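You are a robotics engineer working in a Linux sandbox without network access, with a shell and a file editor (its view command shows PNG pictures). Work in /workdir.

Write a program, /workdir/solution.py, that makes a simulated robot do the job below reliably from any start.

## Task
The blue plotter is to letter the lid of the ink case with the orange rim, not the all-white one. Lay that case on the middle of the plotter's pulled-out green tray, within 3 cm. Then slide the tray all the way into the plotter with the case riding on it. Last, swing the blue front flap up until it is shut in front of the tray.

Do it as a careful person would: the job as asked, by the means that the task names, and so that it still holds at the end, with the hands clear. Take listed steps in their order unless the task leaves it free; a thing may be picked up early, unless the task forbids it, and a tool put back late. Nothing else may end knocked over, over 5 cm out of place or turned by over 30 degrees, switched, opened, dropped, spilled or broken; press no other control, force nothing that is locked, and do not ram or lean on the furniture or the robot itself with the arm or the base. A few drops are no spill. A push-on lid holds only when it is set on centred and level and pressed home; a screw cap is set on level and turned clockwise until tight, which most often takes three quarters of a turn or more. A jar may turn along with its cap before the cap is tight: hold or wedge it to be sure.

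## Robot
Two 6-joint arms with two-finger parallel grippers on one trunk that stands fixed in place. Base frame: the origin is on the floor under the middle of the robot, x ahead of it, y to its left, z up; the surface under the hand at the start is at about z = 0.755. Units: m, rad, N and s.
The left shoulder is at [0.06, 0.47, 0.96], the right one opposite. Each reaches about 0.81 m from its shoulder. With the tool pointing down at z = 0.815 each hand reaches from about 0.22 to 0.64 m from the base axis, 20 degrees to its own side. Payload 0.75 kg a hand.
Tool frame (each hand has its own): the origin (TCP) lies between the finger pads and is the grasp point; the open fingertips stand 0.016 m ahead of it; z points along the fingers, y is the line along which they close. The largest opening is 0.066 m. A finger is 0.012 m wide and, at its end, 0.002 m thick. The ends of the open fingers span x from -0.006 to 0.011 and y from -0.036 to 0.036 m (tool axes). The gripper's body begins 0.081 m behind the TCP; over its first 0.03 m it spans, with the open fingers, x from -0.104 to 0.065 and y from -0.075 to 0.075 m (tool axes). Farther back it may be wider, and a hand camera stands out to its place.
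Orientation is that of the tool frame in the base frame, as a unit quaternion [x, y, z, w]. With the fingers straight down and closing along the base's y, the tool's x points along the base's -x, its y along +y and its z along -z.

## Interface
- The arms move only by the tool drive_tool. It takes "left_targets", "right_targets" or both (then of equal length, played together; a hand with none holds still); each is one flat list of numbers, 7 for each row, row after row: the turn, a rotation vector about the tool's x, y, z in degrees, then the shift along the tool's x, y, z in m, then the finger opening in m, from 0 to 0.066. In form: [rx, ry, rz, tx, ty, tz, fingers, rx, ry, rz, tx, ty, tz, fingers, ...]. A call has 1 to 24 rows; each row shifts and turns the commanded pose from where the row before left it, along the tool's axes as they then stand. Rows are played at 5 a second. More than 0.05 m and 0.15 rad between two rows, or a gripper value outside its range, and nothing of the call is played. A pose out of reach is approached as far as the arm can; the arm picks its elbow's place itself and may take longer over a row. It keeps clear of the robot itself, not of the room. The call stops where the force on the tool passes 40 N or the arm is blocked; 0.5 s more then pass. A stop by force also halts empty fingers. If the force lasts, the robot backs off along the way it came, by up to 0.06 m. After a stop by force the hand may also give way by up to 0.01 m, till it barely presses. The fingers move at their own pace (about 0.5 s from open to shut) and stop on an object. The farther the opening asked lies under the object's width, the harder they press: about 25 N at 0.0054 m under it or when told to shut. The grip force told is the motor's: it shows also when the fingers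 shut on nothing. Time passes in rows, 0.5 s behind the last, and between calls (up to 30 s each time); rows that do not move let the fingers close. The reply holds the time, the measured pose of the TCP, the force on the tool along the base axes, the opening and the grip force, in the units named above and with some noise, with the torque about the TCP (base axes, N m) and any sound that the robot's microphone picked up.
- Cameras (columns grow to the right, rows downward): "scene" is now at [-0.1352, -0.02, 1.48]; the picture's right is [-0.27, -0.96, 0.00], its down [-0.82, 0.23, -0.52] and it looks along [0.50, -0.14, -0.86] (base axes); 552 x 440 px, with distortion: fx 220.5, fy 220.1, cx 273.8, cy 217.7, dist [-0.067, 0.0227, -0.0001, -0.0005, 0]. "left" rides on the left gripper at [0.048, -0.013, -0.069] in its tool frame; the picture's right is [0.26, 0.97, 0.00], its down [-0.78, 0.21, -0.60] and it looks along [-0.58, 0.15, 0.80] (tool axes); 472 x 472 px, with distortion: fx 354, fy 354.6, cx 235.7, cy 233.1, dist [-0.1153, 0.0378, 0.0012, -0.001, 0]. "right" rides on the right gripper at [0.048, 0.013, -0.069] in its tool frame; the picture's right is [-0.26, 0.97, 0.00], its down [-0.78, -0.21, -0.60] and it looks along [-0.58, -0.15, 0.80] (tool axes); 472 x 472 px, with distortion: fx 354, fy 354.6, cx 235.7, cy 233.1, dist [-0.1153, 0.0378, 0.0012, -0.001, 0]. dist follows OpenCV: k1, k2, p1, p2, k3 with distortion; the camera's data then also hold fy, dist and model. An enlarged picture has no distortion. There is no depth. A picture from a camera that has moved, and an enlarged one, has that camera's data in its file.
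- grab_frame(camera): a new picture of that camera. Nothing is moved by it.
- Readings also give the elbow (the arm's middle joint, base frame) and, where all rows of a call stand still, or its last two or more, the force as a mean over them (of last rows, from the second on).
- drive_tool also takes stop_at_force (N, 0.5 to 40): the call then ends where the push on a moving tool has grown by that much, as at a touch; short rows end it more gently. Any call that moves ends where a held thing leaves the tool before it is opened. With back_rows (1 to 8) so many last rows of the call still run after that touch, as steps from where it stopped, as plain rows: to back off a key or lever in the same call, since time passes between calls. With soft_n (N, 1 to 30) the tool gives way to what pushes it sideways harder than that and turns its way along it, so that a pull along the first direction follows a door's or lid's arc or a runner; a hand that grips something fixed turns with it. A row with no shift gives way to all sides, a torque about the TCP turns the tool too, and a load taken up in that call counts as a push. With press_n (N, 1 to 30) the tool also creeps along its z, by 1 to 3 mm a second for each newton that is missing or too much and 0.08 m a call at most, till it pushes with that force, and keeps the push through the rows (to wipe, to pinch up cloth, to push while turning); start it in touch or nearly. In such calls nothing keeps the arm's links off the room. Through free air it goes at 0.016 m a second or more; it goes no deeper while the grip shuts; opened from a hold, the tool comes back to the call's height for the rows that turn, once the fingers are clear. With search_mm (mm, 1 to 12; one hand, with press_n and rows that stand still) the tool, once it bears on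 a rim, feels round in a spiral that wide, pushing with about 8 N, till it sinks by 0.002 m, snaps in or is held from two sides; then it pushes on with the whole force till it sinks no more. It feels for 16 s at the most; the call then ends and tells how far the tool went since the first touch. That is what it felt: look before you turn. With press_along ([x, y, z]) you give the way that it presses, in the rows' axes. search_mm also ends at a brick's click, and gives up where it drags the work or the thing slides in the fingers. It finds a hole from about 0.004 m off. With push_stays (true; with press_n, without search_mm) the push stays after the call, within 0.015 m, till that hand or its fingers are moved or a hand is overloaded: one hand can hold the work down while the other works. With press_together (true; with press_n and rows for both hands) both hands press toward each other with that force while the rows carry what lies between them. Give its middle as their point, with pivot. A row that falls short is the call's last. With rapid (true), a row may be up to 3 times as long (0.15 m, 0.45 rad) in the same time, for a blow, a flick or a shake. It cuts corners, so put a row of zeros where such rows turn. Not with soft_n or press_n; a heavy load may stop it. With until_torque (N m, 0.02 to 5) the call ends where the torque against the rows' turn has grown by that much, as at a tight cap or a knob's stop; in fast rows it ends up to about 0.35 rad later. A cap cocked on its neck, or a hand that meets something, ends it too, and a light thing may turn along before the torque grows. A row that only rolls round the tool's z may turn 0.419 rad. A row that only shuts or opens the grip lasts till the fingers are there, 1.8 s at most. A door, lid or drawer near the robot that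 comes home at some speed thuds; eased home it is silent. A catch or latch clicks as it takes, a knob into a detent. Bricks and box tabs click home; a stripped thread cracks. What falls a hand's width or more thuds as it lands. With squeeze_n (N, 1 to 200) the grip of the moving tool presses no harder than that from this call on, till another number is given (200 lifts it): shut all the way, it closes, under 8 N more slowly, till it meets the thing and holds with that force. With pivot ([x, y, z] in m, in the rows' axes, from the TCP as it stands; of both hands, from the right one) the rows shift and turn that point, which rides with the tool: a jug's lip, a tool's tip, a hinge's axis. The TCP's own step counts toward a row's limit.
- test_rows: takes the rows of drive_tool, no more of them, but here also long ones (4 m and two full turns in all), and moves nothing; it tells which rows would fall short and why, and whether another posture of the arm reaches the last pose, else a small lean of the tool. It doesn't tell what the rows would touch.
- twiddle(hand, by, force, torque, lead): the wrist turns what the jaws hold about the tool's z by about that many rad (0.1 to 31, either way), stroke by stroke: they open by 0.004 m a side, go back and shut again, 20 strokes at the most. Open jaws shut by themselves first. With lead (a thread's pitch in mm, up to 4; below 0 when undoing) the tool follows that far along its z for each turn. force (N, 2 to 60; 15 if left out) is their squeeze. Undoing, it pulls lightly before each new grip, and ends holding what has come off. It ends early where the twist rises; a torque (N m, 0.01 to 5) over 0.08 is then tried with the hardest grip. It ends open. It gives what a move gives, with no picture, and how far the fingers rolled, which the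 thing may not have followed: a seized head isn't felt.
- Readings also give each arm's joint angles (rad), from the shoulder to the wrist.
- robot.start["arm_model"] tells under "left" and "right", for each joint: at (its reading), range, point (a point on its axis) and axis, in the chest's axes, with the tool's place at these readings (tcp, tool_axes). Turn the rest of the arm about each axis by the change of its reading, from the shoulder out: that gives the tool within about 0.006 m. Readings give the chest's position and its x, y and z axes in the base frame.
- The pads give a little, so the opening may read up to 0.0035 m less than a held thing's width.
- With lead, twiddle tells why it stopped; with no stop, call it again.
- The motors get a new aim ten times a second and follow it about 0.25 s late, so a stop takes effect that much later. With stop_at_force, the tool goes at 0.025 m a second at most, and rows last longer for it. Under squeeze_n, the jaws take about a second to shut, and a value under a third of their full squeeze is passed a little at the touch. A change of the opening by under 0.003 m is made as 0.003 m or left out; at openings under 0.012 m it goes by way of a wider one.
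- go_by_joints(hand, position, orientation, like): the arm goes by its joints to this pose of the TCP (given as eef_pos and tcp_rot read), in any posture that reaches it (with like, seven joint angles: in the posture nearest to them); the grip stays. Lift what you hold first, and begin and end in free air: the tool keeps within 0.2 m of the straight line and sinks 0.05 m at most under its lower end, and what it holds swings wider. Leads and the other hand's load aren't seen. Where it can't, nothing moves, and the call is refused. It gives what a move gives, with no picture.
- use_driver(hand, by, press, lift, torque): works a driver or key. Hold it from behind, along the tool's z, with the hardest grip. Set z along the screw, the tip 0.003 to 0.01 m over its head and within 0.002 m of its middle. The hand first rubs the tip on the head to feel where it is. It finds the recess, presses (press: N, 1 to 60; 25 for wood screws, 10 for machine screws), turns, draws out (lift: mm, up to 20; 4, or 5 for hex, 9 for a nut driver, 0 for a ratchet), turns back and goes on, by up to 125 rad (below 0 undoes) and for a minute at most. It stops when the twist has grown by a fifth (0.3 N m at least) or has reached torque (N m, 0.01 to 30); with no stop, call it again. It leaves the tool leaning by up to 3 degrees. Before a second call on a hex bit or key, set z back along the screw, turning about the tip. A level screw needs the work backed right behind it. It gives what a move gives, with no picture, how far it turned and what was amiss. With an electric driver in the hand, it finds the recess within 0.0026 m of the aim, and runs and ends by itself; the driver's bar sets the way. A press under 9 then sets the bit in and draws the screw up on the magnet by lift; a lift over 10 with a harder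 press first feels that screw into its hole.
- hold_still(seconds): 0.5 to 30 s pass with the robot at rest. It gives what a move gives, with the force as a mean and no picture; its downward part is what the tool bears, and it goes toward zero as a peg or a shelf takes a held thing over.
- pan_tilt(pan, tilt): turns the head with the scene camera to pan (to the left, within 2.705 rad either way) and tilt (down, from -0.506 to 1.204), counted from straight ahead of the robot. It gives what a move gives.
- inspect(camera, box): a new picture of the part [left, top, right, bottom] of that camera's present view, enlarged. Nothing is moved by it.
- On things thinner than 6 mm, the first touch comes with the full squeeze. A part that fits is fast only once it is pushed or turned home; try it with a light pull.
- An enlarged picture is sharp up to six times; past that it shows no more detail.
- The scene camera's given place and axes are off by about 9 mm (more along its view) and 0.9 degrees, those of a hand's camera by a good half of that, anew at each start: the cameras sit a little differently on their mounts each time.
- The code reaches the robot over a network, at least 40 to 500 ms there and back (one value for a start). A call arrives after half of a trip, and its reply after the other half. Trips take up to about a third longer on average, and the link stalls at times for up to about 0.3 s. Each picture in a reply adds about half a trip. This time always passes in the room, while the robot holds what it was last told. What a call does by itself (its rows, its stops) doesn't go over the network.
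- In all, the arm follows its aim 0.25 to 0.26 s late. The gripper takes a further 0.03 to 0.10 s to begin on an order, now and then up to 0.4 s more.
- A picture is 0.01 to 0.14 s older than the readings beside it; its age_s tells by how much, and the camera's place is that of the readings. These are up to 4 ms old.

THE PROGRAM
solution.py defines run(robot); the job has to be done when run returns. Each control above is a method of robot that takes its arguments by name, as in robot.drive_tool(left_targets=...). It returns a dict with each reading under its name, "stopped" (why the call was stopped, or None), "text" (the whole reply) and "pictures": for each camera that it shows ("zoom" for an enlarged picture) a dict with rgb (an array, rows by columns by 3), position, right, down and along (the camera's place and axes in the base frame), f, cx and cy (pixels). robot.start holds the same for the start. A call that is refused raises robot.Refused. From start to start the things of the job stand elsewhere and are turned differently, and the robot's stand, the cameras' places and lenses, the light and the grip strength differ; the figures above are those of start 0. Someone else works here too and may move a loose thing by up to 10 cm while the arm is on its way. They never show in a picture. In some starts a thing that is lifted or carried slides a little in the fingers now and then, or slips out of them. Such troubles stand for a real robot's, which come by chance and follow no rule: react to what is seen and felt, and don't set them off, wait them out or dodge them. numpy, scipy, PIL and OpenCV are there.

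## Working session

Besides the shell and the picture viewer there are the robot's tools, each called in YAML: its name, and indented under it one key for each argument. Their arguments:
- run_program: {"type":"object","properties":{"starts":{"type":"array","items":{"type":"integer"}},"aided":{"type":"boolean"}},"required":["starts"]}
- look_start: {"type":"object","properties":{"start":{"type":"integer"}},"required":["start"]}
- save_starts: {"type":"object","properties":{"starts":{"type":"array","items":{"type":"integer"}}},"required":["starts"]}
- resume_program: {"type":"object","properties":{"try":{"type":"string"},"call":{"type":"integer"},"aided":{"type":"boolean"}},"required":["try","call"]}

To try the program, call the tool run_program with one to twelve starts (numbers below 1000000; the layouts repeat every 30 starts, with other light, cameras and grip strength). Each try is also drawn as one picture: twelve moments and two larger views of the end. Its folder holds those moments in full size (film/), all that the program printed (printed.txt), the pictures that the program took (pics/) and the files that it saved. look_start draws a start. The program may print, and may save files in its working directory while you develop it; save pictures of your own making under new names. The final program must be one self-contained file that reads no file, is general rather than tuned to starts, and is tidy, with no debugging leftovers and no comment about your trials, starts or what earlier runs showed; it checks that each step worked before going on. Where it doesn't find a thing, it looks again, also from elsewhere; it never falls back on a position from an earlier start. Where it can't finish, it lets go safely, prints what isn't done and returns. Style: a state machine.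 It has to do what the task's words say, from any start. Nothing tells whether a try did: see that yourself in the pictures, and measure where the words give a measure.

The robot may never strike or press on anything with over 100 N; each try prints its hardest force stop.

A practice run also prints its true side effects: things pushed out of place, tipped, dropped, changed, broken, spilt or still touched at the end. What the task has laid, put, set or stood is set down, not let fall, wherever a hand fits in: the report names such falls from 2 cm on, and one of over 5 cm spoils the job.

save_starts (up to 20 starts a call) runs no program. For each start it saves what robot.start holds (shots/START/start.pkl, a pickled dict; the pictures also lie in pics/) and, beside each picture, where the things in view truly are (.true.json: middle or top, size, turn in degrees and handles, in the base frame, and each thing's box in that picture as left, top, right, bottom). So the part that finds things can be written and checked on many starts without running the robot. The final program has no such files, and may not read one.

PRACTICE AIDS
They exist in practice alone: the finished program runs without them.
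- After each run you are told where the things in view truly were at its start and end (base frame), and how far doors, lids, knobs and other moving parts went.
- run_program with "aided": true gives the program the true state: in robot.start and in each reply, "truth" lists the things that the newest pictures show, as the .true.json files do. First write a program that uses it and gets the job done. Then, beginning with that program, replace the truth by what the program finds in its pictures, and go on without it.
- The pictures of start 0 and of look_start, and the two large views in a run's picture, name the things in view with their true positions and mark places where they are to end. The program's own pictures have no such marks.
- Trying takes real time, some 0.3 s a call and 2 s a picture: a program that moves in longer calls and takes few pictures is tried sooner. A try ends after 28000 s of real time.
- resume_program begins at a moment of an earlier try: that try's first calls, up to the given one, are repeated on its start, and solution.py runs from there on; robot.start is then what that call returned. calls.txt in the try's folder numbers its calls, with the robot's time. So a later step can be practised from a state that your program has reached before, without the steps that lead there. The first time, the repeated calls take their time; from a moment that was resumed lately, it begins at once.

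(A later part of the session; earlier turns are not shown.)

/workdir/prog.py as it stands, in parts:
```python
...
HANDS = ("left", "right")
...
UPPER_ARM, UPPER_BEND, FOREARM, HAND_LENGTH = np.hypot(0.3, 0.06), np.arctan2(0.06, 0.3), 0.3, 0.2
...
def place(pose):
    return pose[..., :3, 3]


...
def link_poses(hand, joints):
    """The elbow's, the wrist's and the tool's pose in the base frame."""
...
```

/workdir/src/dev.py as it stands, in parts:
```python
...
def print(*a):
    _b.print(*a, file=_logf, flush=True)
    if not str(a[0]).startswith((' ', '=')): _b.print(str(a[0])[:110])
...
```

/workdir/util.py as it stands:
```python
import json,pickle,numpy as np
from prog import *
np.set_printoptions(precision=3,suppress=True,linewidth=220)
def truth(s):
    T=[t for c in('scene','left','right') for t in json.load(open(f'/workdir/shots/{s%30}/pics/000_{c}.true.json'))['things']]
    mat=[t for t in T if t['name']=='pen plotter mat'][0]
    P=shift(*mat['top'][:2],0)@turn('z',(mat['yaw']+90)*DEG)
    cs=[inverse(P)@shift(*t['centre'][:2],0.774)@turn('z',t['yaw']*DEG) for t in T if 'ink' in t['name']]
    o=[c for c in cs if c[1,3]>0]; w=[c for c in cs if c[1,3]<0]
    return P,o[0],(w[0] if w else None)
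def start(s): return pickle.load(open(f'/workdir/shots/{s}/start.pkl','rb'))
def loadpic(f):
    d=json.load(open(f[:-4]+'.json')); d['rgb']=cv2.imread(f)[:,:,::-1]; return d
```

```bash
cd /workdir && head -c 29000 src/e_job.py
```

```text
# ---------------------------------------------------------------- the job

class State(enum.Enum):
    FIND_PLOTTER = enum.auto()
    FIND_CASE = enum.auto()
    APPROACH = enum.auto()
    DRAG = enum.auto()
    GRASP = enum.auto()
    CARRY = enum.auto()
    SET_DOWN = enum.auto()
    CHECK_CASE = enum.auto()
    PUSH_TRAY = enum.auto()
    CHECK_TRAY = enum.auto()
    PULL_TRAY = enum.auto()
    LIFT_FLAP = enum.auto()
    LATCH_FLAP = enum.auto()
    DONE = enum.auto()


class Job:
    """The state machine. A state's method gives the next state, or raises a Setback."""

    STEPS = ("the case is not on the tray", "the tray is not in the plotter", "the flap is not shut")
    MOST_VISITS = 20
    MOST_SETBACKS = 6
    SLOT_GAIN = 2.5  # Pictures of the plotter's dim inside are brightened by this much.

    def __init__(self, robot):
        self.robot = robot
        self.room = Room(np.eye(4))
        left, right = Arm(robot, "left", self.room), Arm(robot, "right", self.room)
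        left.other, right.other = right, left
        self.arm = right
        self.rest = {}
        self.scene_frame = np.eye(4)
        self.scene = self.case = self.plan = self.in_hand = self.stance = None
        self.steps_done, self.pulled_again = 0, False
        # A fit that fails on a degenerate picture counts as a setback too.
        self.faults = (Setback, robot.Refused, ValueError, cv2.error)

    def run(self):
        # For each state: its method, and the state that follows a setback in it.
        machine = {State.FIND_PLOTTER: (self.find_plotter, State.FIND_PLOTTER),
                   State.FIND_CASE: (self.find_case, State.FIND_CASE),
                   State.APPROACH: (self.approach, State.FIND_CASE),
                   State.DRAG: (self.drag, State.FIND_CASE),
                   State.GRASP: (self.grasp, State.FIND_CASE),
                   State.CARRY: (self.carry, State.FIND_CASE),
                   State.SET_DOWN: (self.set_down, State.FIND_CASE),
                   State.CHECK_CASE: (self.check_case, State.FIND_CASE),
                   State.PUSH_TRAY: (self.push_tray, State.PUSH_TRAY),
                   State.CHECK_TRAY: (self.check_tray, State.CHECK_TRAY),
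                   State.PULL_TRAY: (self.pull_tray, State.PUSH_TRAY),
                   State.LIFT_FLAP: (self.lift_flap, State.LIFT_FLAP),
                   State.LATCH_FLAP: (self.latch_flap, State.LIFT_FLAP)}
        state, visits, setbacks = State.FIND_PLOTTER, Counter(), Counter()
        while state is not State.DONE:
            method, fallback = machine[state]
            visits[state] += 1
            if visits[state] > self.MOST_VISITS or setbacks[state] >= self.MOST_SETBACKS:
                break
            try:
                state = method()
            except self.faults as setback:
                print("%s: %s" % (state.name, setback))
                setbacks[state] += 1
                self.safely(self.back_off)
                state = fallback
        if self.rest:
            self.safely(self.park)
        print("Not done: %s." % "; ".join(self.STEPS[self.steps_done:])
              if self.steps_done < len(self.STEPS) else "Done.")

    def safely(self, action):
        try:
            action()
        except self.faults as setback:
            print("While getting clear: %s" % setback)

    # Shared moves and looks.

    @property
    def arms(self):
        return [self.arm, self.arm.other]

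    def park(self, *arms):
        for arm in arms or self.arms:
            if np.abs(arm.joints - self.rest[arm.hand]).max() > 0.15:
                arm.go(arm.route(self.rest[arm.hand]))

    def call_up(self, arm):
        """Makes this arm the working one, with the other out of its way."""
        self.park(arm.other)
        self.arm = arm

    def back_off(self):
        """Sets down what the working hand holds, and draws the hand away from the work."""
        arm = self.arm
        if self.in_hand is not None:
            if self.holds_case():
                self.lower_case(arm.tool)
            self.case, self.in_hand = arm.tool @ self.in_hand, None
            arm.set_grip(OPEN)
        if self.rest and arm.tool[2, 3] < 0.87:
            ways = np.array([arm.tool @ shift(0, 0, -back) for back in (0.07, 0.04)]
                            + [shift(-0.03, 0, 0.05) @ arm.tool])
            arm.follow(arm.line_to(ways[np.isfinite(arm.strain(ways, arm.grip)).argmax()]), free=False)

    def lid_height(self, case):
        """How high the lid of a case lies that rests at this place."""
        x, y, _ = np.abs(place(case))
        if x < TRAY_HALF[0] and y < TRAY_HALF[1]:
            return TRAY_Z + CASE_SIZE[2]
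        on_flap = x < FLAP_LENGTH - HINGE_X and y < FLAP_HALF_WIDTH
        return (FLAP_Z if on_flap else TABLE_Z) + CASE_SIZE[2]

    def zoom(self, points):
        """An enlarged scene picture that holds the points; None if they are out of its view."""
        pixels = self.scene.project(points)
        low, high = np.maximum(pixels.min(0), 0), np.minimum(pixels.max(0), self.scene.size - 1)
        if (high - low).min() < 20:
            return None
        half = np.minimum(max((high - low).max(), 80), self.scene.size - 2) / 2
        middle = np.clip((low + high) / 2, half, self.scene.size - 1 - half)
        box = [int(value) for value in (*(middle - half), *(middle + half))]
        return View(self.robot.inspect(camera="scene", box=box)["pictures"]["zoom"], self.scene_frame)

    def look_from(self, arm, tool):
        self.call_up(arm)
        if len(arm.finger_views) < 2:
            arm.look()
        arm.grip = OPEN
        arm.travel(tool)
        return arm.look()

    def sight_tray(self, view):
        """Corrects the working arm's pose, and the view's, by the tray's outline in the view."""
        arm = self.arm
        spread = np.array([0.008, 0.008, 0.006] if arm.surveyed else [0.025, 0.025, 0.008])
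        correction = fit_tray(view, place(arm.tool), np.r_[spread, [4 * DEG] * 3],
                              finger_mask(view, arm.camera, arm.opening))
        if correction is not None:
            arm.correct(correction @ arm.tool)
            view.pose = correction @ view.pose
        return correction is not None

    def survey(self, arms):
        """Looks at the whole tray with one of the arms, and gives that view."""
        for arm, tool in viewpoints(arms, (0, 0, TRAY_Z), 3):
            view = self.look_from(arm, tool)
            if self.sight_tray(view):
                arm.surveyed = True
                return view
        raise Setback("no hand camera makes out the tray")

    def sight_case(self, view):
        """Finds the resting case in a hand's view.

        A flat lid that is seen from near, and where it was expected, also tells the hand's true lean
        and height. Other views only place the case, since a finger may hide a corner in them.
        """
        case = find_orange_case(view, self.lid_height, (0.012, 0.12))
        if case is None:
            return False
        arm, flat = self.arm, levelled(case, self.lid_height(case))
        tool = flat @ inverse(case) @ arm.tool
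        unmoved = shift(*place(arm.tool - tool)[:2], 0)
        near = self.case is not None and np.linalg.norm(place(view.pose - case)) < 0.22
        if not near or (slope(case) < 11 * DEG
                        and abs(arm.place_error[2] + tool[2, 3] - arm.tool[2, 3]) < 0.016):
            case = unmoved @ flat
            if near and np.linalg.norm(place(case - self.case)) < 0.025:
                arm.correct(unmoved @ tool)
        if self.case is not None and np.cos(heading(case) - heading(self.case)) < 0:
            case = case @ turn("z", np.pi)
        self.case = case
        return True

    def sight_white_case(self):
        """Looks over the front of the credenza for the white case, so as to keep off it."""
        known = [] if self.room.white_case is None else [place(self.room.white_case)]
        for spot in known + [(-0.15, y, TABLE_Z) for y in (-0.19, 0.0, 0.19)]:
            for arm, tool in viewpoints([self.arm], spot, 1):
                case = find_white_case(self.look_from(arm, tool))
                if case is not None:
                    self.room.white_case = case
                    return

    def sight_in_slot(self):
        """Where the case lies on the pushed-in tray; None if that is not to be seen."""
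        for arm, tool in viewpoints([self.arm], (TRAY_TRAVEL, 0, TRAY_Z + CASE_SIZE[2]), 2, INTO_SLOT):
            view = self.look_from(arm, tool)
            view.pose, view.rgb = shift(-TRAY_TRAVEL, 0, 0) @ view.pose, view.rgb * self.SLOT_GAIN
            fingers = finger_mask(view, arm.camera, arm.opening)
            correction = fit_tray(view, place(view.pose), np.r_[[0.006] * 3, [4 * DEG] * 3], fingers)
            if correction is not None:
                view.pose = correction @ view.pose
                middle = orange_middle(view, fingers)
                if middle is not None:
                    return middle
        return None

    def stroke_in_reach(self):
        return posture_margins(self.arm.joints_for(self.case @ self.plan.stroke)).min() > -0.1

    def close_in(self):
        """Brings the open hand to the start of the planned stroke, by looking and trimming."""
        arm, hover = self.arm, self.plan.stroke[0]
        for _ in range(3):
            arm.settle(self.case @ hover, 0.003)
            expected = self.case
            seen = self.sight_case(arm.look())
            moved = np.linalg.norm(place(self.case - expected)) > 0.02
            miss = step_between(self.case @ hover, arm.tool)
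            if not seen:
                hover = hover @ shift(0.006, 0, -0.015)
            elif moved or (abs(miss[1]) < 0.003 and np.linalg.norm(miss[:3]) < 0.008):
                break
        if moved or not seen:
            raise Setback("the case is not where it was")
        if not self.stroke_in_reach():
            raise Setback("the case is beyond the hand's reach")

    def holds_case(self):
        return abs(self.arm.opening - CASE_SIZE[1]) < 0.007

    def check_hold(self):
        """Makes sure that the case is still in the fingers, and sees how it sits there."""
        arm = self.arm
        if not self.holds_case():
            raise Setback("the case is out of the fingers")
        expected = arm.tool @ self.in_hand
        seen = find_orange_case(arm.look(), lambda case: expected[2, 3], (0.01, 0.3))
        if seen is not None and np.linalg.norm(place(seen - expected)) < 0.045:
            if np.cos(heading(seen) - heading(expected)) < 0:
                seen = seen @ turn("z", np.pi)
            self.in_hand = inverse(arm.tool) @ seen

    def depth_of_load(self, tool):
        """How far the held case and the fingertips reach down from the tool's origin."""
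        points = np.vstack([transform(self.in_hand, box_corners(*CASE_SIZE[:2] / 2, [-CASE_SIZE[2]])),
                            fingertips(CASE_SIZE[1])])
        return tool[2, 3] - transform(tool, points)[:, 2].min()

    def lower_case(self, tool):
        """Sinks through the tool's pose until the held case rests on what is under it."""
        arm = self.arm
        height = self.lid_height(tool @ self.in_hand) - CASE_SIZE[2] + self.depth_of_load(tool)
        arm.press(shift(0, 0, height + 0.004 - tool[2, 3]) @ tool, DOWN, firmness=2, reach=0.035)

    def feel_table(self, lean, x, y):
        """Touches the table with the shut fingertips to learn their true height."""
        arm = self.arm
        touch = shift(x, y, TABLE_Z) @ lean @ shift(*-LOWER_TIP)
        arm.move(shift(0, 0, 0.024) @ touch)
        if arm.press(shift(0, 0, 0.009) @ touch, DOWN, firmness=2, reach=0.03) is None:
            raise Setback("the table is not where it should be")
        arm.correct(shift(0, 0, TABLE_Z - transform(arm.tool, [LOWER_TIP])[0, 2]) @ arm.tool)

    # The states.

    def find_plotter(self):
        self.scene_frame = np.eye(4)
        plotter = spot_plotter(View(self.robot.start["pictures"]["scene"]))
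        for pan in (0.0, 0.8, -0.8, 1.6, -1.6):
            if plotter is None:
                self.robot.pan_tilt(pan=pan, tilt=0.85)
                plotter = spot_plotter(View(self.robot.grab_frame(camera="scene")["pictures"]["scene"]))
        if plotter is None:
            for arm in self.arms:
                arm.fold()
            raise Setback("the plotter is not in sight")
        self.room.plotter = plotter

        eye = place(View(self.robot.start["pictures"]["scene"]).pose)
        sight = transform(plotter, [[-0.08, 0.05, TABLE_Z]])[0] - eye
        self.robot.pan_tilt(pan=float(np.arctan2(sight[1], sight[0])),
                            tilt=float(np.arctan2(-sight[2], np.hypot(*sight[:2]))))
        self.rest = {arm.hand: resting_joints(arm, eye) for arm in self.arms}
        self.park(*sorted(self.arms, key=lambda arm: np.abs(arm.joints - self.rest[arm.hand])[0]))

        picture = self.robot.grab_frame(camera="scene")["pictures"]["scene"]
        clearer = spot_plotter(View(picture))
        self.scene_frame = inverse(plotter if clearer is None else clearer)
        self.scene = View(picture, self.scene_frame)
        view = self.zoom(box_corners(0.12, 0.17, [TRAY_Z]))
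        correction = view and fit_tray(view, (0, 0, TRAY_Z),
                                       np.array([0.03, 0.03, 0.006, DEG, DEG, 5 * DEG]))
        if correction is not None:
            self.scene_frame = correction @ self.scene_frame
            self.scene = View(picture, self.scene_frame)
        self.room.plotter = levelled(inverse(self.scene_frame) @ shift(0, 0, TRAY_Z), 0)
        return State.FIND_CASE

    def find_case(self):
        if self.case is not None and self.seek_by_hand(place(self.case)):
            return State.APPROACH
        self.park()
        found = None
        for y in (0.22, -0.2, 0.0, 0.42):
            view = self.zoom(box_corners(0.17, 0.15, [TABLE_Z]) + (-0.1, y, 0.02))
            if view is not None:
                found = find_orange_case(view, self.lid_height, (0.004, 0.05)) if found is None else found
                if self.room.white_case is None:
                    self.room.white_case = find_white_case(view)
            if found is not None and (y < 0 or self.room.white_case is not None):
                break
        if found is not None:
            self.case = levelled(found, self.lid_height(found))
            return State.APPROACH
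        for x, y in ((-0.14, 0.22), (-0.1, 0.05), (-0.12, 0.38), (-0.14, -0.16), (0.0, 0.1)):
            if self.seek_by_hand((x, y, TABLE_Z)):
                return State.APPROACH
        raise Setback("the case with the orange rim is not in sight")

    def seek_by_hand(self, spot):
        for arm, tool in viewpoints(self.arms, spot, 2):
            if self.sight_case(self.look_from(arm, tool)):
                return True
        return False

    def approach(self):
        self.plan = plan = plan_next_move(self.arms, self.case)
        if plan is None:
            raise Setback("no hand reaches the case")
        arm = plan.arm
        self.call_up(arm)
        if not arm.surveyed and viewpoints([arm], (0, 0, TRAY_Z), 1):
            self.survey([arm])
        expected = self.case
        if not self.sight_case(self.look_from(arm, expected @ plan.lookout)):
            raise Setback("the case is not where it was")
        change = step_between(expected, self.case)
        if (np.linalg.norm(change[:3]) > 0.025 or np.linalg.norm(change[3:]) > 12 * DEG
                or not self.stroke_in_reach()):
            return State.APPROACH
        return State.DRAG if isinstance(plan, Drag) else State.GRASP

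    def drag(self):
        arm = self.arm
        self.close_in()
        _, above, first, last, away = self.case @ self.plan.stroke
        arm.set_grip(DRAG_OPENING)
        arm.settle(above, 0.003)
        if arm.press(shift(0, 0, 0.003) @ first, DOWN, firmness=2, reach=0.01) is None:
            raise Setback("the fingertips missed the lid")
        pressed = shift(0, 0, arm.tool[2, 3] - first[2, 3] - 0.005)
        stopped = arm.follow(arm.checked(pressed @ straight_line(first, last, 15)), free=False)
        if stopped:
            raise Setback("the arm was stopped: %s" % stopped)
        arm.follow(arm.line_to(away), free=False)
        self.case = last @ inverse(first) @ self.case
        arm.grip = OPEN
        arm.move(self.case @ self.plan.lookout)
        return State.APPROACH if self.sight_case(arm.look()) else State.FIND_CASE

    def grasp(self):
        arm, grasp = self.arm, self.plan.stroke[-1]
        self.close_in()
        arm.follow(arm.line_to(self.case @ grasp, 0.008), free=False)
        self.sight_case(arm.look())
        miss = step_between(self.case @ grasp, arm.tool)
        if abs(miss[1]) > 0.012 or abs(miss[0]) > 0.018 or miss[2] < -0.009:
            raise Setback("the fingers did not get round the case")
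        self.in_hand = inverse(self.plan.hold)
        arm.set_grip(0.0)
        if not self.holds_case():
            raise Setback("the fingers missed the case")
        return State.CARRY

    def carry(self):
        arm = self.arm
        start = drawn_in(arm, arm.tool @ self.in_hand) if slope(self.case) < DEG else self.case
        lifted = levelled(start, start[2, 3] + 0.018)
        arm.settle(lifted @ inverse(self.in_hand), 0.006)
        self.check_hold()
        cost, path = best_carry(arm, lifted, self.plan.goal, self.in_hand)
        if not np.isfinite(cost):
            cost, path = best_carry(arm, lifted, self.plan.goal, inverse(self.plan.hold))
        arm.move(path[0])
        arm.go(arm.checked(path))
        self.check_hold()
        return State.SET_DOWN

    def set_down(self):
        arm, goal = self.arm, self.plan.goal
        level = goal @ inverse(self.in_hand)
        for share in (1, 0.5, 0):
            tool = arm.tool @ twist(np.r_[0, 0, 0, share * step_between(arm.tool, level)[3:]])
            x, y, _ = place(goal - tool @ self.in_hand)
            tool = shift(x, y, goal[2, 3] - CASE_SIZE[2] + self.depth_of_load(tool) - tool[2, 3]) @ tool
            if np.isfinite(arm.strain(tool[None], CASE_SIZE[1])[0]):
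                break
        arm.settle(shift(0, 0, 0.014) @ tool, 0.004)
        self.lower_case(tool)
        if not self.holds_case():
            raise Setback("the case is out of the fingers")
        self.case, self.in_hand = arm.tool @ self.in_hand, None
        arm.set_grip(OPEN)
        released = arm.tool
        arm.follow(arm.checked(np.concatenate([straight_line(released, released @ APPROACH[1], 4),
                                               straight_line(*released @ APPROACH[1::-1], 3)])), free=False)
        if goal[2, 3] > TRAY_Z:
            return State.CHECK_CASE
        return State.APPROACH if self.sight_case(arm.look()) else State.FIND_CASE

    def check_case(self):
        view = self.survey(self.arms)
        case = find_orange_case(view, self.lid_height, (0.005, 0.1))
        if case is None:
            raise Setback("the case is not to be seen on the tray")
        if np.hypot(*place(case)[:2]) > 0.02 or slope(case) > 12 * DEG:
            self.sight_case(view)
            return State.APPROACH
        self.case, self.steps_done = case, 1
        return State.PUSH_TRAY

    def push_tray(self):
        if self.stance is None:
            self.sight_white_case()
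            self.stance = plan_stance(self.arms)
        if self.stance is None:
            raise Setback("no hand reaches the tray's handle")
        arm, (first, last) = self.stance[:2]
        self.call_up(arm)
        if not arm.surveyed:
            self.survey([arm])
        arm.grip = 0.0
        arm.travel(tip_at(first, HANDLE_X - 0.045, 0, 0.83))
        self.feel_table(leaning(np.arctan2(first[1, 2], first[0, 2]), 42 * DEG), HANDLE_X - 0.035, 0)
        arm.move(tip_at(first, HANDLE_X - 0.035, 0, HANDLE_Z))
        arm.settle(tip_at(first, HANDLE_X - 0.02, 0, HANDLE_Z))
        end = HANDLE_X + TRAY_TRAVEL
        lead = arm.press(tip_at(last, end - 0.012, 0, HANDLE_Z), INWARD, firmness=3, reach=0.034)
        short = end - arm.tip[0]
        arm.follow(arm.line_to(tip_at(last, -0.07, 0, 0.83)), free=False)
        if lead is None or abs(short) > 0.022:
            raise Setback("the tray did not come to its end stop")
        arm.correct(shift(short, 0, 0) @ arm.tool)
        self.room.tray_out = False
        return State.CHECK_TRAY

    def check_tray(self):
        """Sees that the case still lies where it was put; failing that, looks once more from above."""
        middle = self.sight_in_slot()
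        if self.pulled_again if middle is None else np.linalg.norm(middle - place(self.case)[:2]) < 0.018:
            self.steps_done = 2
            return State.LIFT_FLAP
        self.steps_done = 0
        return State.PULL_TRAY

    def pull_tray(self):
        arm = self.arm
        entry, pull = plan_pull(arm)
        arm.grip = 0.0
        arm.travel(entry[0])
        arm.settle(entry[1])
        arm.follow(arm.line_to(entry[2], 0.008), free=False)
        self.room.tray_out = self.pulled_again = True
        stopped = arm.follow(arm.checked(pull), free=False)
        lead = None if stopped else arm.press(pull[-1], -INWARD, firmness=3, reach=0.025)
        short = arm.tip[0] - HANDLE_X - HANDLE_THICK
        arm.follow(arm.line_to(shift(0, 0, 0.05) @ pull[-1]), free=False)
        if lead is None or short > 0.025:
            raise Setback("the tray did not come out")
        return State.CHECK_CASE

    def lift_flap(self):
        arm, _, lean, y = self.stance
        edge = HINGE_X - FLAP_LENGTH
        arm.grip, arm.clicked = 0.0, False
        arm.travel(tip_at(lean, edge - 0.04, y, 0.81))
        self.feel_table(lean, edge - 0.03, y)
        arm.settle(tip_at(lean, edge - 0.018, y, UNDER_FLAP_Z), 0.0015)
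        if arm.press(tip_at(lean, edge - 0.003, y, UNDER_FLAP_Z), INWARD, firmness=2, reach=0.02) is not None:
            arm.correct(shift(edge + 0.004 - arm.tip[0], 0, 0) @ arm.tool)
        arm.follow(arm.checked(on_flap(lean, y, 0.077, np.linspace(0, 55, 14) * DEG)), free=False)
        arm.follow(arm.line_to(on_flap(lean, y, 0.08, 42 * DEG), 0.008), free=False)
        arm.settle(on_flap(lean, y, 0.075, 45 * DEG), 0.003)
        if shows_tray(arm.look()):
            raise Setback("the flap did not come up")
        return State.LATCH_FLAP

    def latch_flap(self):
        arm, _, lean, y = self.stance
        arc = on_flap(lean, y, 0.075, np.linspace(48, 88, 12) * DEG)
        lead = None
        if not arm.follow(arm.checked(arc[:-1]), free=False):
            lead = arm.press(arc[-1], INWARD, firmness=16, reach=0.012)
        # The joints' friction counts toward the force stop, so a stiff catch needs a brisker push.
        for extra in (0.006, 0.012):
            if lead is not None and not arm.clicked:
                arm.press(arc[-1], INWARD, firmness=1, reach=0.012)
                arm.follow(arm.joints_for(shift(lead + extra, 0, 0) @ arm.tool[None]), free=False)
        arm.follow(arm.line_to(tip_at(lean, -0.06, y, 0.85)), free=False)
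        if not arm.clicked:
            raise Setback("the flap did not click shut")
        self.steps_done = 3
        return State.DONE


def run(robot):
    Job(robot).run()
```

```bash
cd /workdir && cat src/c_vision.py; cat src/dev.py; cat t8.py; cat an7.py; cat lg.sh
```

```text
# ---------------------------------------------------------------- pictures

class View:
    """A picture with its camera's lens and pose."""

    def __init__(self, picture, frame=np.eye(4)):
        self.rgb = np.asarray(picture["rgb"], np.float32)
        self.size = np.array(self.rgb.shape[1::-1])
        self.focal = np.array([picture["f"], picture.get("fy", picture["f"])], float)
        self.centre = np.array([picture["cx"], picture["cy"]], float)
        self.dist = np.array(picture.get("dist", np.zeros(5)), float)
        axes = np.array([picture["right"], picture["down"], picture["along"]], float).T
        self.pose = frame @ make_pose(picture["position"], Rotation.from_matrix(axes).as_matrix())

    def pixels(self, local):
        """The pixels of points given in the camera's own frame."""
        depth = np.maximum(local[..., 2], 1e-3)
        x, y = np.clip(local[..., 0] / depth, -3, 3), np.clip(local[..., 1] / depth, -3, 3)
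        k1, k2, p1, p2, k3 = self.dist
        r2 = x * x + y * y
        scale = 1 + r2 * (k1 + r2 * (k2 + r2 * k3))
        bent = np.stack([x * scale + 2 * p1 * x * y + p2 * (r2 + 2 * x * x),
                         y * scale + 2 * p2 * x * y + p1 * (r2 + 2 * y * y)], -1)
        return bent * self.focal + self.centre

    def project(self, points):
        return self.pixels(transform(inverse(self.pose), points))

    def rays(self, pixels):
        """Undistorted image coordinates (x / z, y / z) of pixels."""
        flat = ((np.asarray(pixels, float) - self.centre) / self.focal).reshape(-1, 1, 2)
        return cv2.undistortPoints(flat, np.eye(3), self.dist)[:, 0]

    def on_plane(self, pixels, height):
        rays = self.rays(pixels)
        ways = np.c_[rays, np.ones(len(rays))] @ self.pose[:3, :3].T
        return place(self.pose) + ways * ((height - self.pose[2, 3]) / np.minimum(ways[:, 2:], -1e-3))

    def shows(self, pixels, border=0):
        return ((pixels >= border) & (pixels <= self.size - 1 - border)).all(-1)


def sample(image, pixels):
    if image.ndim == 3:
        return np.stack([sample(image[..., k], pixels) for k in range(3)], -1)
    return map_coordinates(image, [pixels[..., 1], pixels[..., 0]], order=1, mode="nearest")


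def blur(image, sigma):
    return cv2.GaussianBlur(image, (0, 0), sigma)


def colour_masks(view):
    """Which pixels have the tray's green, the plotter's blue and the colour of wood."""
    red, green, blue = np.moveaxis(blur(view.rgb, 0.8), -1, 0)
    greenness = (green - np.maximum(red, blue)) / (green + 20)
    clear = (greenness > 0.06) & (green > 60)
    level = max(0.5 * np.percentile(greenness[clear], 70), 0.04) if clear.any() else 1
    return ((greenness > level) & (green > 45),
            (blue > 1.25 * red + 8) & (blue > 1.1 * green + 5),
            (red > 1.12 * green) & (green > 1.2 * blue) & (red > 60))


def outlines(mask, least_area):
    found = cv2.findContours(mask.astype(np.uint8), cv2.RETR_CCOMP, cv2.CHAIN_APPROX_NONE)
    if not found[0]:
        return []
    return [outline[:, 0] for outline, links in zip(found[0], found[1][0])
            if links[3] < 0 and cv2.contourArea(outline) >= least_area]


def box_corners(half_x, half_y, heights):
    return np.array([[x * half_x, y * half_y, z] for z in heights
                     for x, y in ((-1, -1), (1, -1), (1, 1), (-1, 1))])


# ---------------------------------------------------------------- seeing the fingers

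def finger_outline(side, opening):
    """The edge of a finger as its camera sees it: along one flank, round the tip and back."""
    points = np.array([LOWER_TIP + [0.0054, 0.0143, -0.03], LOWER_TIP, UPPER_TIP,
                       UPPER_TIP + [-0.0123, 0.003, -0.04]])
    points[:, 1] = side * (points[:, 1] + opening / 2)
    return points


def locate_camera(views, mount):
    """How far a hand's camera sits from its stated place, by the open fingers' dark outline."""
    view = views[0]
    points, normals = [], []
    for side in (-1, 1):
        edge = finger_outline(side, OPEN)
        seen = view.pixels(transform(inverse(mount), edge))
        for k, shares in enumerate((np.linspace(0.45, 0.97, 10), np.linspace(0.1, 0.9, 6),
                                    np.linspace(0.03, 0.7, 10))):
            way = (seen[k + 1] - seen[k]) / np.linalg.norm(seen[k + 1] - seen[k])
            points += [edge[k] + share * (edge[k + 1] - edge[k]) for share in shares]
            normals += [side * np.array([-way[1], way[0]])] * len(shares)
    points, normals = np.array(points), np.array(normals)
    light = np.mean([np.clip(each.rgb.max(-1), 30, 140) for each in views], 0) / 110

    def contrast(error, image, width):
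        seen = view.pixels(transform(inverse(mount), points - error[..., None, :]))
        return sample(image, seen + width * normals) - sample(image, seen - width * normals)

    grid = combinations(*[np.arange(-0.016, 0.0161, 0.002)] * 3).T
    error = grid[contrast(grid, blur(light, 4), 6).mean(-1).argmax()]
    for sigma in (3, 1.2):
        image = blur(light, sigma)
        simplex = error + np.vstack([np.zeros(3), 0.001 * np.eye(3)])
        error = minimize(lambda trial: -contrast(trial, image, 1.5 * sigma).mean(), error,
                         method="Nelder-Mead",
                         options={"initial_simplex": simplex, "xatol": 5e-5, "fatol": 1e-4}).x
    return error


def finger_mask(view, camera, opening):
    mask = np.zeros(view.rgb.shape[:2], np.uint8)
    for side in (-1, 1):
        edge = finger_outline(side, opening)
        seen = view.pixels(transform(inverse(camera), [edge[1] + 0.4 * (edge[0] - edge[1]), edge[1],
                                                       edge[2], edge[2] + 0.4 * (edge[3] - edge[2])]))
        seen[0] += 12 * (seen[0] - seen[1])
        seen[3] += 12 * (seen[3] - seen[2])
        cv2.fillConvexPoly(mask, cv2.convexHull(seen.astype(np.int32)), 1)
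    return cv2.dilate(mask, np.ones((15, 15), np.uint8)) > 0


# ---------------------------------------------------------------- seeing the plotter

def spot_plotter(view):
    """The plotter's rough pose in the base frame, by its pattern of colours; None if not seen."""
    masks = colour_masks(view)
    colours = np.select(masks, [1, 2, 3], 0)
    parts = ((1, 2.0, np.linspace(-0.06, 0.06, 5), np.linspace(-0.108, 0.108, 8), [TRAY_Z]),
             (2, 1.0, (-0.025, 0.0, 0.025), (-0.18, -0.145, 0.145, 0.18), [0.777]),
             (2, 1.0, [0.065], np.linspace(-0.23, 0.23, 12), [0.882]),
             (2, 1.0, [0.13], np.linspace(-0.23, 0.23, 12), [0.923]),
             (3, 1.0, (-0.12, -0.19), np.linspace(-0.23, 0.23, 8), [TABLE_Z]))
    model = np.vstack([combinations(xs, ys, zs, [colour], [weight]).T
                       for colour, weight, xs, ys, zs in parts])

    def best_near(centre, reach, spin, steps):
        x, y, yaw = combinations(*[c + np.linspace(-r, r, n) for c, r, n
                                   in zip(centre, (reach, reach, spin), steps)])
        pixels = view.project(transform(shift(x, y, 0) @ turn("z", yaw), model[:, :3]))
        index = np.clip(np.round(pixels).astype(int), 0, view.size - 1)
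        seen = np.where(view.shows(pixels), colours[index[..., 1], index[..., 0]], 0)
        match = seen == model[:, 3]
        score = np.where(match, 1, np.where(seen == 0, -0.1, -1)) @ model[:, 4] / model[:, 4].sum()
        enough = [match[:, model[:, 3] == colour].mean(1) > 0.12 for colour in (1, 2)]
        score = np.where(enough[0] & enough[1], score, -1)
        k = score.argmax()
        return score[k], (x[k], y[k], yaw[k])

    found = []
    for outline in sorted(outlines(masks[0], 25), key=len)[-10:]:
        middle = view.on_plane(outline.mean(0), TRAY_Z)[0]
        if np.hypot(*middle[:2]) < 1.4:
            _, rough = best_near((*middle[:2], 0), 0.1, np.pi, (9, 9, 49))
            found.append(best_near(rough, 0.025, 10 * DEG, (9, 9, 11)))
    if not found or max(found)[0] < 0.22:
        return None
    x, y, yaw = max(found)[1]
    return shift(x, y, 0) @ turn("z", yaw)


def fit_tray(view, pivot, spread, hidden=None):
    """The move of the camera about pivot that lays the pulled-out tray on its green patch.

    spread is the likely size of the three shifts and the three turns. Gives None if the patch
    does not have the tray's outline.
    """
    corners = box_corners(*TRAY_HALF, (TRAY_Z, TRAY_Z - TRAY_THICK))
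    tray_area = cv2.contourArea(cv2.convexHull(view.project(corners).astype(np.float32)))
    patches = [outline for outline in outlines(colour_masks(view)[0], max(0.02 * tray_area, 30))
               if np.abs(view.on_plane(outline.mean(0), TRAY_Z)[0, :2]).max() < 0.25]
    if not patches:
        return None
    pixels = np.vstack(patches)
    pixels = pixels[view.shows(pixels, 3)]
    if hidden is not None:
        pixels = pixels[~hidden[pixels[:, 1], pixels[:, 0]]]
    if len(pixels) < 80:
        return None
    rays = view.rays(pixels[::max(len(pixels) // 300, 1)])

    def correction(x):
        return shift(*pivot) @ twist(x * spread) @ inverse(shift(*pivot))

    def misses(x):
        local = transform(inverse(correction(x) @ view.pose), corners)
        flat = local[:, :2] / np.maximum(local[:, 2:], 0.01)
        hull = flat[cv2.convexHull(flat.astype(np.float32), returnPoints=False)[:, 0]]
        edges = np.roll(hull, -1, 0) - hull
        normals = edges[:, ::-1] * (1, -1) / np.linalg.norm(edges, axis=1)[:, None]
        return ((rays[:, None] - hull) * normals).sum(-1).max(1) * view.focal[0] + 0.8

    def residuals(x, width):
        miss = misses(x) / width
        return np.r_[np.sign(miss) * np.sqrt(np.log1p(miss ** 2)) * 0.5, x]

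    x = np.zeros(6)
    for width in (25, 8, 3, 1):
        x = least_squares(residuals, x, args=(width,), max_nfev=30).x
    miss = misses(x)
    on_edge = rays[np.abs(miss) < 2.5] * view.focal[0]
    if len(on_edge) < 0.5 * len(rays) or (miss > 5).mean() > 0.1 or np.abs(x).max() > 4:
        return None
    if cv2.contourArea(cv2.convexHull(on_edge.astype(np.float32))) < 0.4 * tray_area:
        return None
    return correction(x)


def shows_tray(view):
    """Whether a hand's picture from close by holds a large patch of the tray's green."""
    return bool(outlines(colour_masks(view)[0], 1200))


# ---------------------------------------------------------------- seeing the cases

def sharpen_quad(view, quad):
    """The corners of a pale patch, from straight lines fitted to its sides."""
    lines = []
    for start, end in zip(quad, np.roll(quad, -1, 0)):
        length = np.linalg.norm(end - start)
        normal = (end - start)[::-1] * (1, -1) / length
        normal *= np.sign(normal @ (start - quad.mean(0)))
        depths = np.linspace(-1, 1, 25) * np.clip(0.1 * normal @ (start - quad.mean(0)), 2.5, 5)
        points = start + np.linspace(0.12, 0.88, 20)[:, None] * (end - start)
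        profile = sample(view.rgb[..., 2], points[:, None] + depths[:, None] * normal)
        middle = (profile.max(1) + profile.min(1))[:, None] / 2
        inside = np.clip(0.5 + (profile - middle) / (0.3 * np.ptp(profile, axis=1)[:, None] + 1), 0, 1)
        edge = points + (depths[0] + (inside.sum(1) - 0.5) * (depths[1] - depths[0]))[:, None] * normal
        rays = view.rays(edge) * view.focal[0]
        dx, dy, x, y = cv2.fitLine(rays.astype(np.float32), cv2.DIST_L1, 0, 0.001, 0.001).ravel()
        lines.append([dy, -dx, (dx * y - dy * x) / view.focal[0]])
    corners = np.cross(np.roll(lines, 1, 0), lines)
    if np.abs(corners[:, 2]).min() < 0.1:
        return None
    return view.pixels(corners / corners[:, 2:])


def pale_quads(view):
    """The corners of all pale four-sided patches that lie in the picture, or all but a corner's tip."""
    blue = blur(view.rgb[..., 2], 0.7)
    for level in range(60, 250, 18):
        for outline in outlines(blue > level, 120):
            hull = cv2.convexHull(outline)
            cut_off = 1 - view.shows(outline, 1).mean()
            if cut_off > 0.04 or cv2.contourArea(outline) < 0.75 * cv2.contourArea(hull):
                continue
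            for share in (0.015, 0.03, 0.05):
                quad = cv2.approxPolyDP(hull, share * cv2.arcLength(hull, True), True)
                if len(quad) == 4 and cv2.contourArea(quad) > 0.8 * cv2.contourArea(hull):
                    quad = sharpen_quad(view, quad[:, 0].astype(float))
                    if quad is not None:
                        yield quad
                    break


def fit_rectangle(view, quad, size, height, spread):
    """How badly a nearly level rectangle fits these corners, and its pose."""
    rays = view.rays(quad)
    if cv2.contourArea(rays.astype(np.float32), oriented=True) > 0:
        rays = rays[::-1]
    corners = box_corners(*size / 2, [0.0])
    fits = []
    for first in (0, 1):
        seen = np.roll(rays, first, 0)
        _, turns, shifts, _ = cv2.solvePnPGeneric(corners, seen, np.eye(3), None, flags=cv2.SOLVEPNP_IPPE)
        for rotation, position in zip(turns, shifts):
            start = view.pose @ twist(np.r_[position.ravel(), rotation.ravel()])
            if not np.isfinite(start).all() or slope(start) > 70 * DEG:
                continue
            level = height(start)

            def residuals(x):
                pose = start @ twist(x)
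                local = transform(inverse(view.pose) @ pose, corners)
                miss = (local[:, :2] / local[:, 2:] - seen).ravel() * view.focal[0]
                return np.r_[miss / 0.7, (pose[2, 3] - level) / spread[0], pose[2, :2] / spread[1]]

            fit = least_squares(residuals, np.zeros(6), x_scale=[0.003] * 3 + [0.05] * 3, max_nfev=20)
            fits.append((np.linalg.norm(fit.fun), start @ twist(fit.x)))
    return min(fits, key=lambda fit: fit[0]) if fits else (np.inf, None)


def rim_colour(view, case):
    """The colour round a label as shares of the label's own white; black if it is not white."""
    def ring(half_x, half_y):
        corners = box_corners(half_x, half_y, [0.0])
        points = np.linspace(corners, np.roll(corners, -1, 0), 12)[2:-2].reshape(-1, 3)
        return sample(view.rgb, view.project(transform(case, points)))

    white = np.percentile(ring(*LABEL_SIZE / 2 - 0.004), 70, axis=0)
    if white.min() <= 0.65 * white.max():
        return np.zeros(3)
    return np.median(ring(*(LABEL_SIZE + CASE_SIZE[:2]) / 4), axis=0) / white


def find_orange_case(view, lid_height, spread):
    """The pose of the case whose pale label has an orange rim; None if it is not seen.

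    lid_height(pose) tells how high a lid is likely to lie at that place, and spread how far
    its height and its slope may depart from that.
    """
    found = []
    for quad in pale_quads(view):
        miss, case = fit_rectangle(view, quad, LABEL_SIZE, lid_height, spread)
        if miss < 5:
            red, green, blue = rim_colour(view, case)
            if red > 0.55 and red - green > 0.23 and red - blue > 0.4:
                found.append((miss, case))
    return min(found, key=lambda fit: fit[0])[1] if found else None


def orange_middle(view, hidden):
    """Where on the tray the orange lid lies, by its colour alone; None if it is not seen there."""
    red, green, blue = np.moveaxis(blur(view.rgb, 0.8), -1, 0)
    orange = ((red > 1.4 * green + 12) & (red > 2 * blue + 12) & ~hidden).astype(np.uint8)
    patches = [cv2.convexHull(outline)[:, 0]
               for outline in outlines(cv2.morphologyEx(orange, cv2.MORPH_CLOSE, np.ones((9, 9))), 200)]
    for patch in sorted(patches, key=cv2.contourArea, reverse=True):
        flat = view.on_plane(patch, TRAY_Z + CASE_SIZE[2] - LID_THICK / 2)[:, :2]
        middle = (flat.min(0) + flat.max(0)) / 2
        if (np.abs(middle) < TRAY_HALF).all():
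            return middle
    return None


def find_white_case(view):
    """The pose of an all-white lid on the credenza; None if it is not seen."""
    found = []
    for quad in pale_quads(view):
        miss, case = fit_rectangle(view, quad, CASE_SIZE[:2], lambda pose: TABLE_Z + CASE_SIZE[2],
                                   (0.01, 0.05))
        if miss < 10 and slope(case) < 10 * DEG and box_distance(
                place(case), (TABLE_FRONT, TABLE_RIGHT, TABLE_Z), (0, TABLE_LEFT, TRAY_Z)) < 0.015:
            red, _, blue = rim_colour(view, case)
            if blue > 0.7 * red > 0.45:
                found.append((miss, case))
    return min(found, key=lambda fit: fit[0])[1] if found else None


# ======== development hooks
import time as _time, builtins as _b
_logf = open('log.txt', 'w')
import json as _json
_trailf = open('trail.txt', 'w')
def print(*a):
    _b.print(*a, file=_logf, flush=True)
    if not str(a[0]).startswith((' ', '=')): _b.print(str(a[0])[:110])
np.set_printoptions(precision=4, suppress=True, linewidth=220)
def _p(T): return "(%.4f %.4f %.4f)" % tuple(place(T))
def _c(T): return "None" if T is None else "%s h%.1f s%.1f" % (_p(T), np.degrees(heading(T)), np.degrees(slope(T)))
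class _Spy:
    def __init__(s, robot): s._r = robot; s.start = robot.start; s.Refused = robot.Refused; s.n = 0; s.clock = 0; s.truth = None
    def __getattr__(s, name):
        f = getattr(s._r, name)
        def g(**kw):
            r = f(**kw); s.n += 1; s.clock = r.get("clock", s.clock)
            for line in r.get("text", "").split("\n"):
                if "sound" in line or "heard" in line or "click" in line or "thud" in line: print("   SOUND", line[:200])
            if r.get("stopped"): print("   STOP", r["stopped"][:260])
            if r.get("truth") and name in ("grab_frame", "inspect"):
                print("   truth", [(t["name"][-8:], t.get("now", t.get("centre")), t.get("yaw"), t.get("tilt")) for t in r["truth"] if any(k in t["name"] for k in ("ink", "flap", "bed"))])
            return r
        return g
_follow = Arm.follow
def _f(self, path, free=True, **o):
    q0 = self.joints.copy(); c0 = self.command_joints.copy()
    st = _follow(self, path, free, **o)
    _trailf.write(_json.dumps(dict(hand=self.hand, free=free, stop=bool(st), q0=q0.tolist(), c0=c0.tolist(), path=np.asarray(path).tolist(), q=self.joints.tolist(), c=self.command_joints.tolist(), grip=self.opening)) + "\n"); _trailf.flush()
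    print("  #%d t%.1f %s follow n%d %s tool %s err %s F %s open %.4f q %s" % (self.robot.n, self.robot.clock, self.hand[0], len(path), "free" if free else "cont", _p(self.tool), np.round(place(self.tool - self.tool_at(path[-1])) * 1000, 1), self.force, self.opening, np.round(self.joints, 2)))
    if free and np.linalg.norm(place(self.tool - self.tool_at(path[-1]))) > 0.012:
        print("  BIGERR lead", self.command_joints - self.joints, "miss", self.joints - path[-1], "trail", self.trail)
    return st
Arm.follow = _f
_press = Arm.press
def _pr(self, *a, **k):
    r = _press(self, *a, **k); print("  pressed", r, "tip", self.tip, "F", self.force, "clicked", self.clicked); return r
Arm.press = _pr
_correct = Arm.correct
def _co(self, tool):
    old = self.tool; _correct(self, tool)
    print("  #%d correct by %s mm %s deg -> place_err %s turn_err %s mount %s n%d" % (self.robot.n, np.round(place(tool - old) * 1000, 1), np.round(np.degrees(step_between(old, tool)[3:]), 1), np.round(self.place_error * 1000, 1), np.round(np.degrees(step_between(np.eye(4), self.turn_error)[3:]), 1), np.round(self.mount_error * 1000, 1), len(self.finger_views)))
Arm.correct = _co
def _log(name, show):
    f = globals()[name]
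    def g(*a, **k):
        t = _time.process_time(); r = f(*a, **k); print("  %s -> %s [%.1fs]" % (name, show(r), _time.process_time() - t)); return r
    globals()[name] = g
_log("find_orange_case", _c); _log("find_white_case", _c); _log("spot_plotter", _c)
_log("shows_tray", str); _log("orange_middle", str)
_log("fit_tray", lambda r: None if r is None else "ok")
_log("plan_next_move", lambda p: p and "%s %s cost %.2f %s" % (type(p).__name__, p.arm.hand, p.cost, "tilt %.0f roll %.0f goal %s" % (np.degrees(np.arcsin(-p.hold[2, 0])), np.degrees(np.arcsin(p.stroke[-1][2, 1])), _c(p.goal)) if isinstance(p, Transfer) else place(p.stroke[3] - p.stroke[2])))
def _state(name):
    f = getattr(Job, name)
    def g(self, *a):
        print("== %s  (call %d, t %.1f)" % (name, self.robot.n, self.robot.clock)); r = f(self, *a)
        if name == "find_plotter": print("  plotter", _c(self.room.plotter))
        if name == "check_hold": print("  in hand vs plan", step_between(inverse(self.plan.hold), self.in_hand) * [1000, 1000, 1000, 57.3, 57.3, 57.3])
        if name == "press_home": print("  reached", r)
        return r
    setattr(Job, name, g)
for _n in "find_plotter find_case approach drag grasp carry set_down check_case push_tray check_tray pull_tray lift_flap latch_flap back_off check_hold feel_table survey sight_white_case".split(): _state(_n)
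def run(robot):
    Job(_Spy(robot)).run()
from t4 import *
rng=np.random.default_rng(int(sys.argv[1]))
def valid(room,o):
    c=transform(o,box_corners(*CASE_SIZE[:2]/2,[0.0]))
    pts=np.linspace(c,np.roll(c,-1,0),5).reshape(-1,3)
    if o[0,3]<-0.22 or pts[:,0].max()>0.04: return False
    return (room.top_under(pts,0.002)==TABLE_Z).all()
def chain(arms,o):
    out=[]
    for k in range(5):
        pl=plan_next_move(arms,o)
        if pl is None: return out+['NONE'],False
        if isinstance(pl,Drag):
            out.append('%s-drag%.1f'%(pl.arm.hand[0],pl.cost)); o=o@shift(*place(pl.stroke[3]-pl.stroke[2]))
        else:
            out.append('%s%.1f'%(pl.arm.hand[0],pl.cost))
            if pl.goal[2,3]>0.79: return out,True
            o=pl.goal
        arms=[pl.arm,pl.arm.other]
    return out+['LOOP'],False
if __name__=='__main__':
  bad=tot=0
  for s in (map(int,sys.argv[3:]) if len(sys.argv)>3 else range(30)):
    P,o,w,st,room,arms=setup(s); n=0; res=[]
    while n<int(sys.argv[2]):
        a=rng.uniform(0,2*np.pi); r=rng.uniform(0.05,0.1)
        m=shift(r*np.cos(a),r*np.sin(a),0)@o
        if not valid(room,m): continue
        n+=1; tot+=1
        out,ok=chain(arms,m)
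        if not ok: bad+=1; res.append('(%.3f %.3f %.0f r%.3f) %s'%(m[0,3],m[1,3],np.degrees(heading(m)),min(np.linalg.norm((place(P@m)-shoulder(h))[:2]) for h in HANDS),out))
    print(s,'orig (%.3f %.3f %.0f)'%(o[0,3],o[1,3],np.degrees(heading(o))),'bad',len(res),*res[:4],flush=True)
  print(bad,tot)
from util import *
import glob
def load(hand,q):
    def U(q):
        e,w,t=link_poses(hand,q); return np.stack([e[...,2,3],w[...,2,3],(t@shift(0,0,-0.1))[...,2,3]],-1)
    return (U(q+1e-4*np.eye(6))-U(q))/1e-4
rows=[[] for _ in range(6)]
for n,d in enumerate(sorted(glob.glob('runs/01[79]_*')+glob.glob('runs/02*'))):
    for l in open(d+'/trail.txt'):
        r=json.loads(l)
        if not r['free'] or r['stop']: continue
        path=np.vstack([r['q0'],r['path']]); q=np.array(r['q']); c=np.array(r['c']); T=load(r['hand'],q)
        for j in range(6):
            dd=np.diff(path[:,j]); w=np.sign(dd[-1]); run=0
            for x in dd[::-1]:
                if x*w<-0.001: break
                run+=x*w
            if run>0.04 and abs(dd[-1])>0.002: rows[j].append([2*n+(r['hand']=='left'),w,c[j]-q[j],*T[j],abs(dd[-1])])
for j in range(6):
    R=np.array(rows[j]); w=R[:,1]; y=R[:,2]; tau=R[:,3:6]@[0.3,0.3,0.4] if j==1 else R[:,3:6]@[0,0.4,0.6] if j==2 else R[:,5]
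    def fit(*X):
        X=np.stack(X,1); b=np.linalg.lstsq(X,y,rcond=None)[0]; res=y-X@b
        g=R[:,0]*2+(w>0); r2=res-np.array([res[g==k].mean() for k in g])
        return '%s sd %.4f within %.4f'%(np.round(b,4),res.std(),r2.std())
    o=np.ones(len(y))
    print(j,len(y),'tau %.2f..%.2f'%(tau.min(),tau.max()),'|',fit(o,w),'|',fit(o,w,tau,w*np.abs(tau)),'|',fit(w,tau,w*np.abs(tau),w*R[:,6]))
#!/bin/bash
# lg.sh run [pattern]: compact log
grep -v "^   truth" runs/$1/log.txt | sed 's/ q \[.*//; s/ open 0.0659//' | grep -E "${2:-.}" | cut -c1-${3:-170}
```

```bash
cd /workdir && cat > an8.py <<'E'
from util import *
import glob
def lev(q, a): return max((UPPER_ARM*np.sin(q[1]+UPPER_BEND)+0.7*FOREARM*np.sin(q[1]+q[2])+a)/(0.3+a),0.3)
def replay(use, rate, least, a=0.0):
    errs=[]
    for d in sorted(glob.glob('runs/01[679]_*')+glob.glob('runs/02*')):
        try: L=[json.loads(l) for l in open(d+'/trail.txt')]
        except Exception: continue
        tr={h:{1: np.array([0.004, 0.010, 0.008, 0.006, 0.006, 0.005]),-1: np.array([-0.004, -0.028, -0.004, -0.006, -0.008, -0.005])} for h in HANDS}
        for r in L:
            if r['stop']: continue
            q0=np.array(r['q0']); ext=q0.copy(); way=np.zeros(6); since=np.zeros(6)
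            for j in np.array(r['path']):
                mv=np.abs(j-ext)>0.002; nw=np.where(mv,np.sign(j-ext),way)
                since=np.where(nw!=way,0,since)+np.where(mv,np.abs(j-ext),0)
                way=nw; ext=np.where(mv,j,ext)
            q=np.array(r['q']); seen=np.clip(np.array(r['c'])-q,-0.07,0.07)
            sc=np.ones(6)
            if use and way[1]<0: sc[1]=lev(q,a)
            T=tr[r['hand']]
            pred=np.select([way>0,way<0],[T[1],T[-1]],seen)*np.where(way!=0,sc,1)
            if r['free']:
                e=place(link_poses(r['hand'],q+(seen-pred))[2]-link_poses(r['hand'],q)[2])
                if since.max()>0.05: errs.append([np.linalg.norm(e),e[2]])
                for s,t in T.items():
                    m=(way==s)&(since>least)
                    t[m]+=rate*(seen/sc-t)[m]
    E=np.array(errs)*1000
    return 'n %d rms %.1f p90 %.1f p99 %.1f max %.1f zlow p1 %.1f'%(len(E),np.sqrt((E[:,0]**2).mean()),*np.percentile(E[:,0],[90,99,100]),np.percentile(-E[:,1],1))
print('old',replay(False,0.6,0))
for rate in (0.6,0.4,0.25):
  for least in (0,0.02,0.04):
    print(rate,least,replay(True,rate,least))
for a in (0.03,0.1): print(a,replay(True,0.4,0.02,a))
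E
python3 an8.py
```

```text
old n 359 rms 4.5 p90 6.2 p99 15.3 max 19.8 zlow p1 -14.2
0.6 0 n 359 rms 3.8 p90 5.2 p99 11.6 max 17.4 zlow p1 -7.8
0.6 0.02 n 359 rms 4.0 p90 5.4 p99 13.6 max 17.4 zlow p1 -7.1
0.6 0.04 n 359 rms 4.1 p90 5.4 p99 13.6 max 17.4 zlow p1 -7.1
0.4 0 n 359 rms 3.6 p90 4.9 p99 11.5 max 16.5 zlow p1 -7.4
0.4 0.02 n 359 rms 3.8 p90 5.0 p99 11.6 max 16.5 zlow p1 -7.4
0.4 0.04 n 359 rms 3.9 p90 5.0 p99 11.6 max 16.5 zlow p1 -7.4
0.25 0 n 359 rms 3.7 p90 4.9 p99 12.1 max 16.2 zlow p1 -8.8
0.25 0.02 n 359 rms 3.8 p90 5.1 p99 12.4 max 16.2 zlow p1 -8.8
0.25 0.04 n 359 rms 3.8 p90 5.2 p99 12.4 max 16.2 zlow p1 -8.8
0.03 n 359 rms 3.7 p90 5.1 p99 10.6 max 16.5 zlow p1 -7.4
0.1 n 359 rms 3.7 p90 5.1 p99 10.6 max 16.5 zlow p1 -7.8
```

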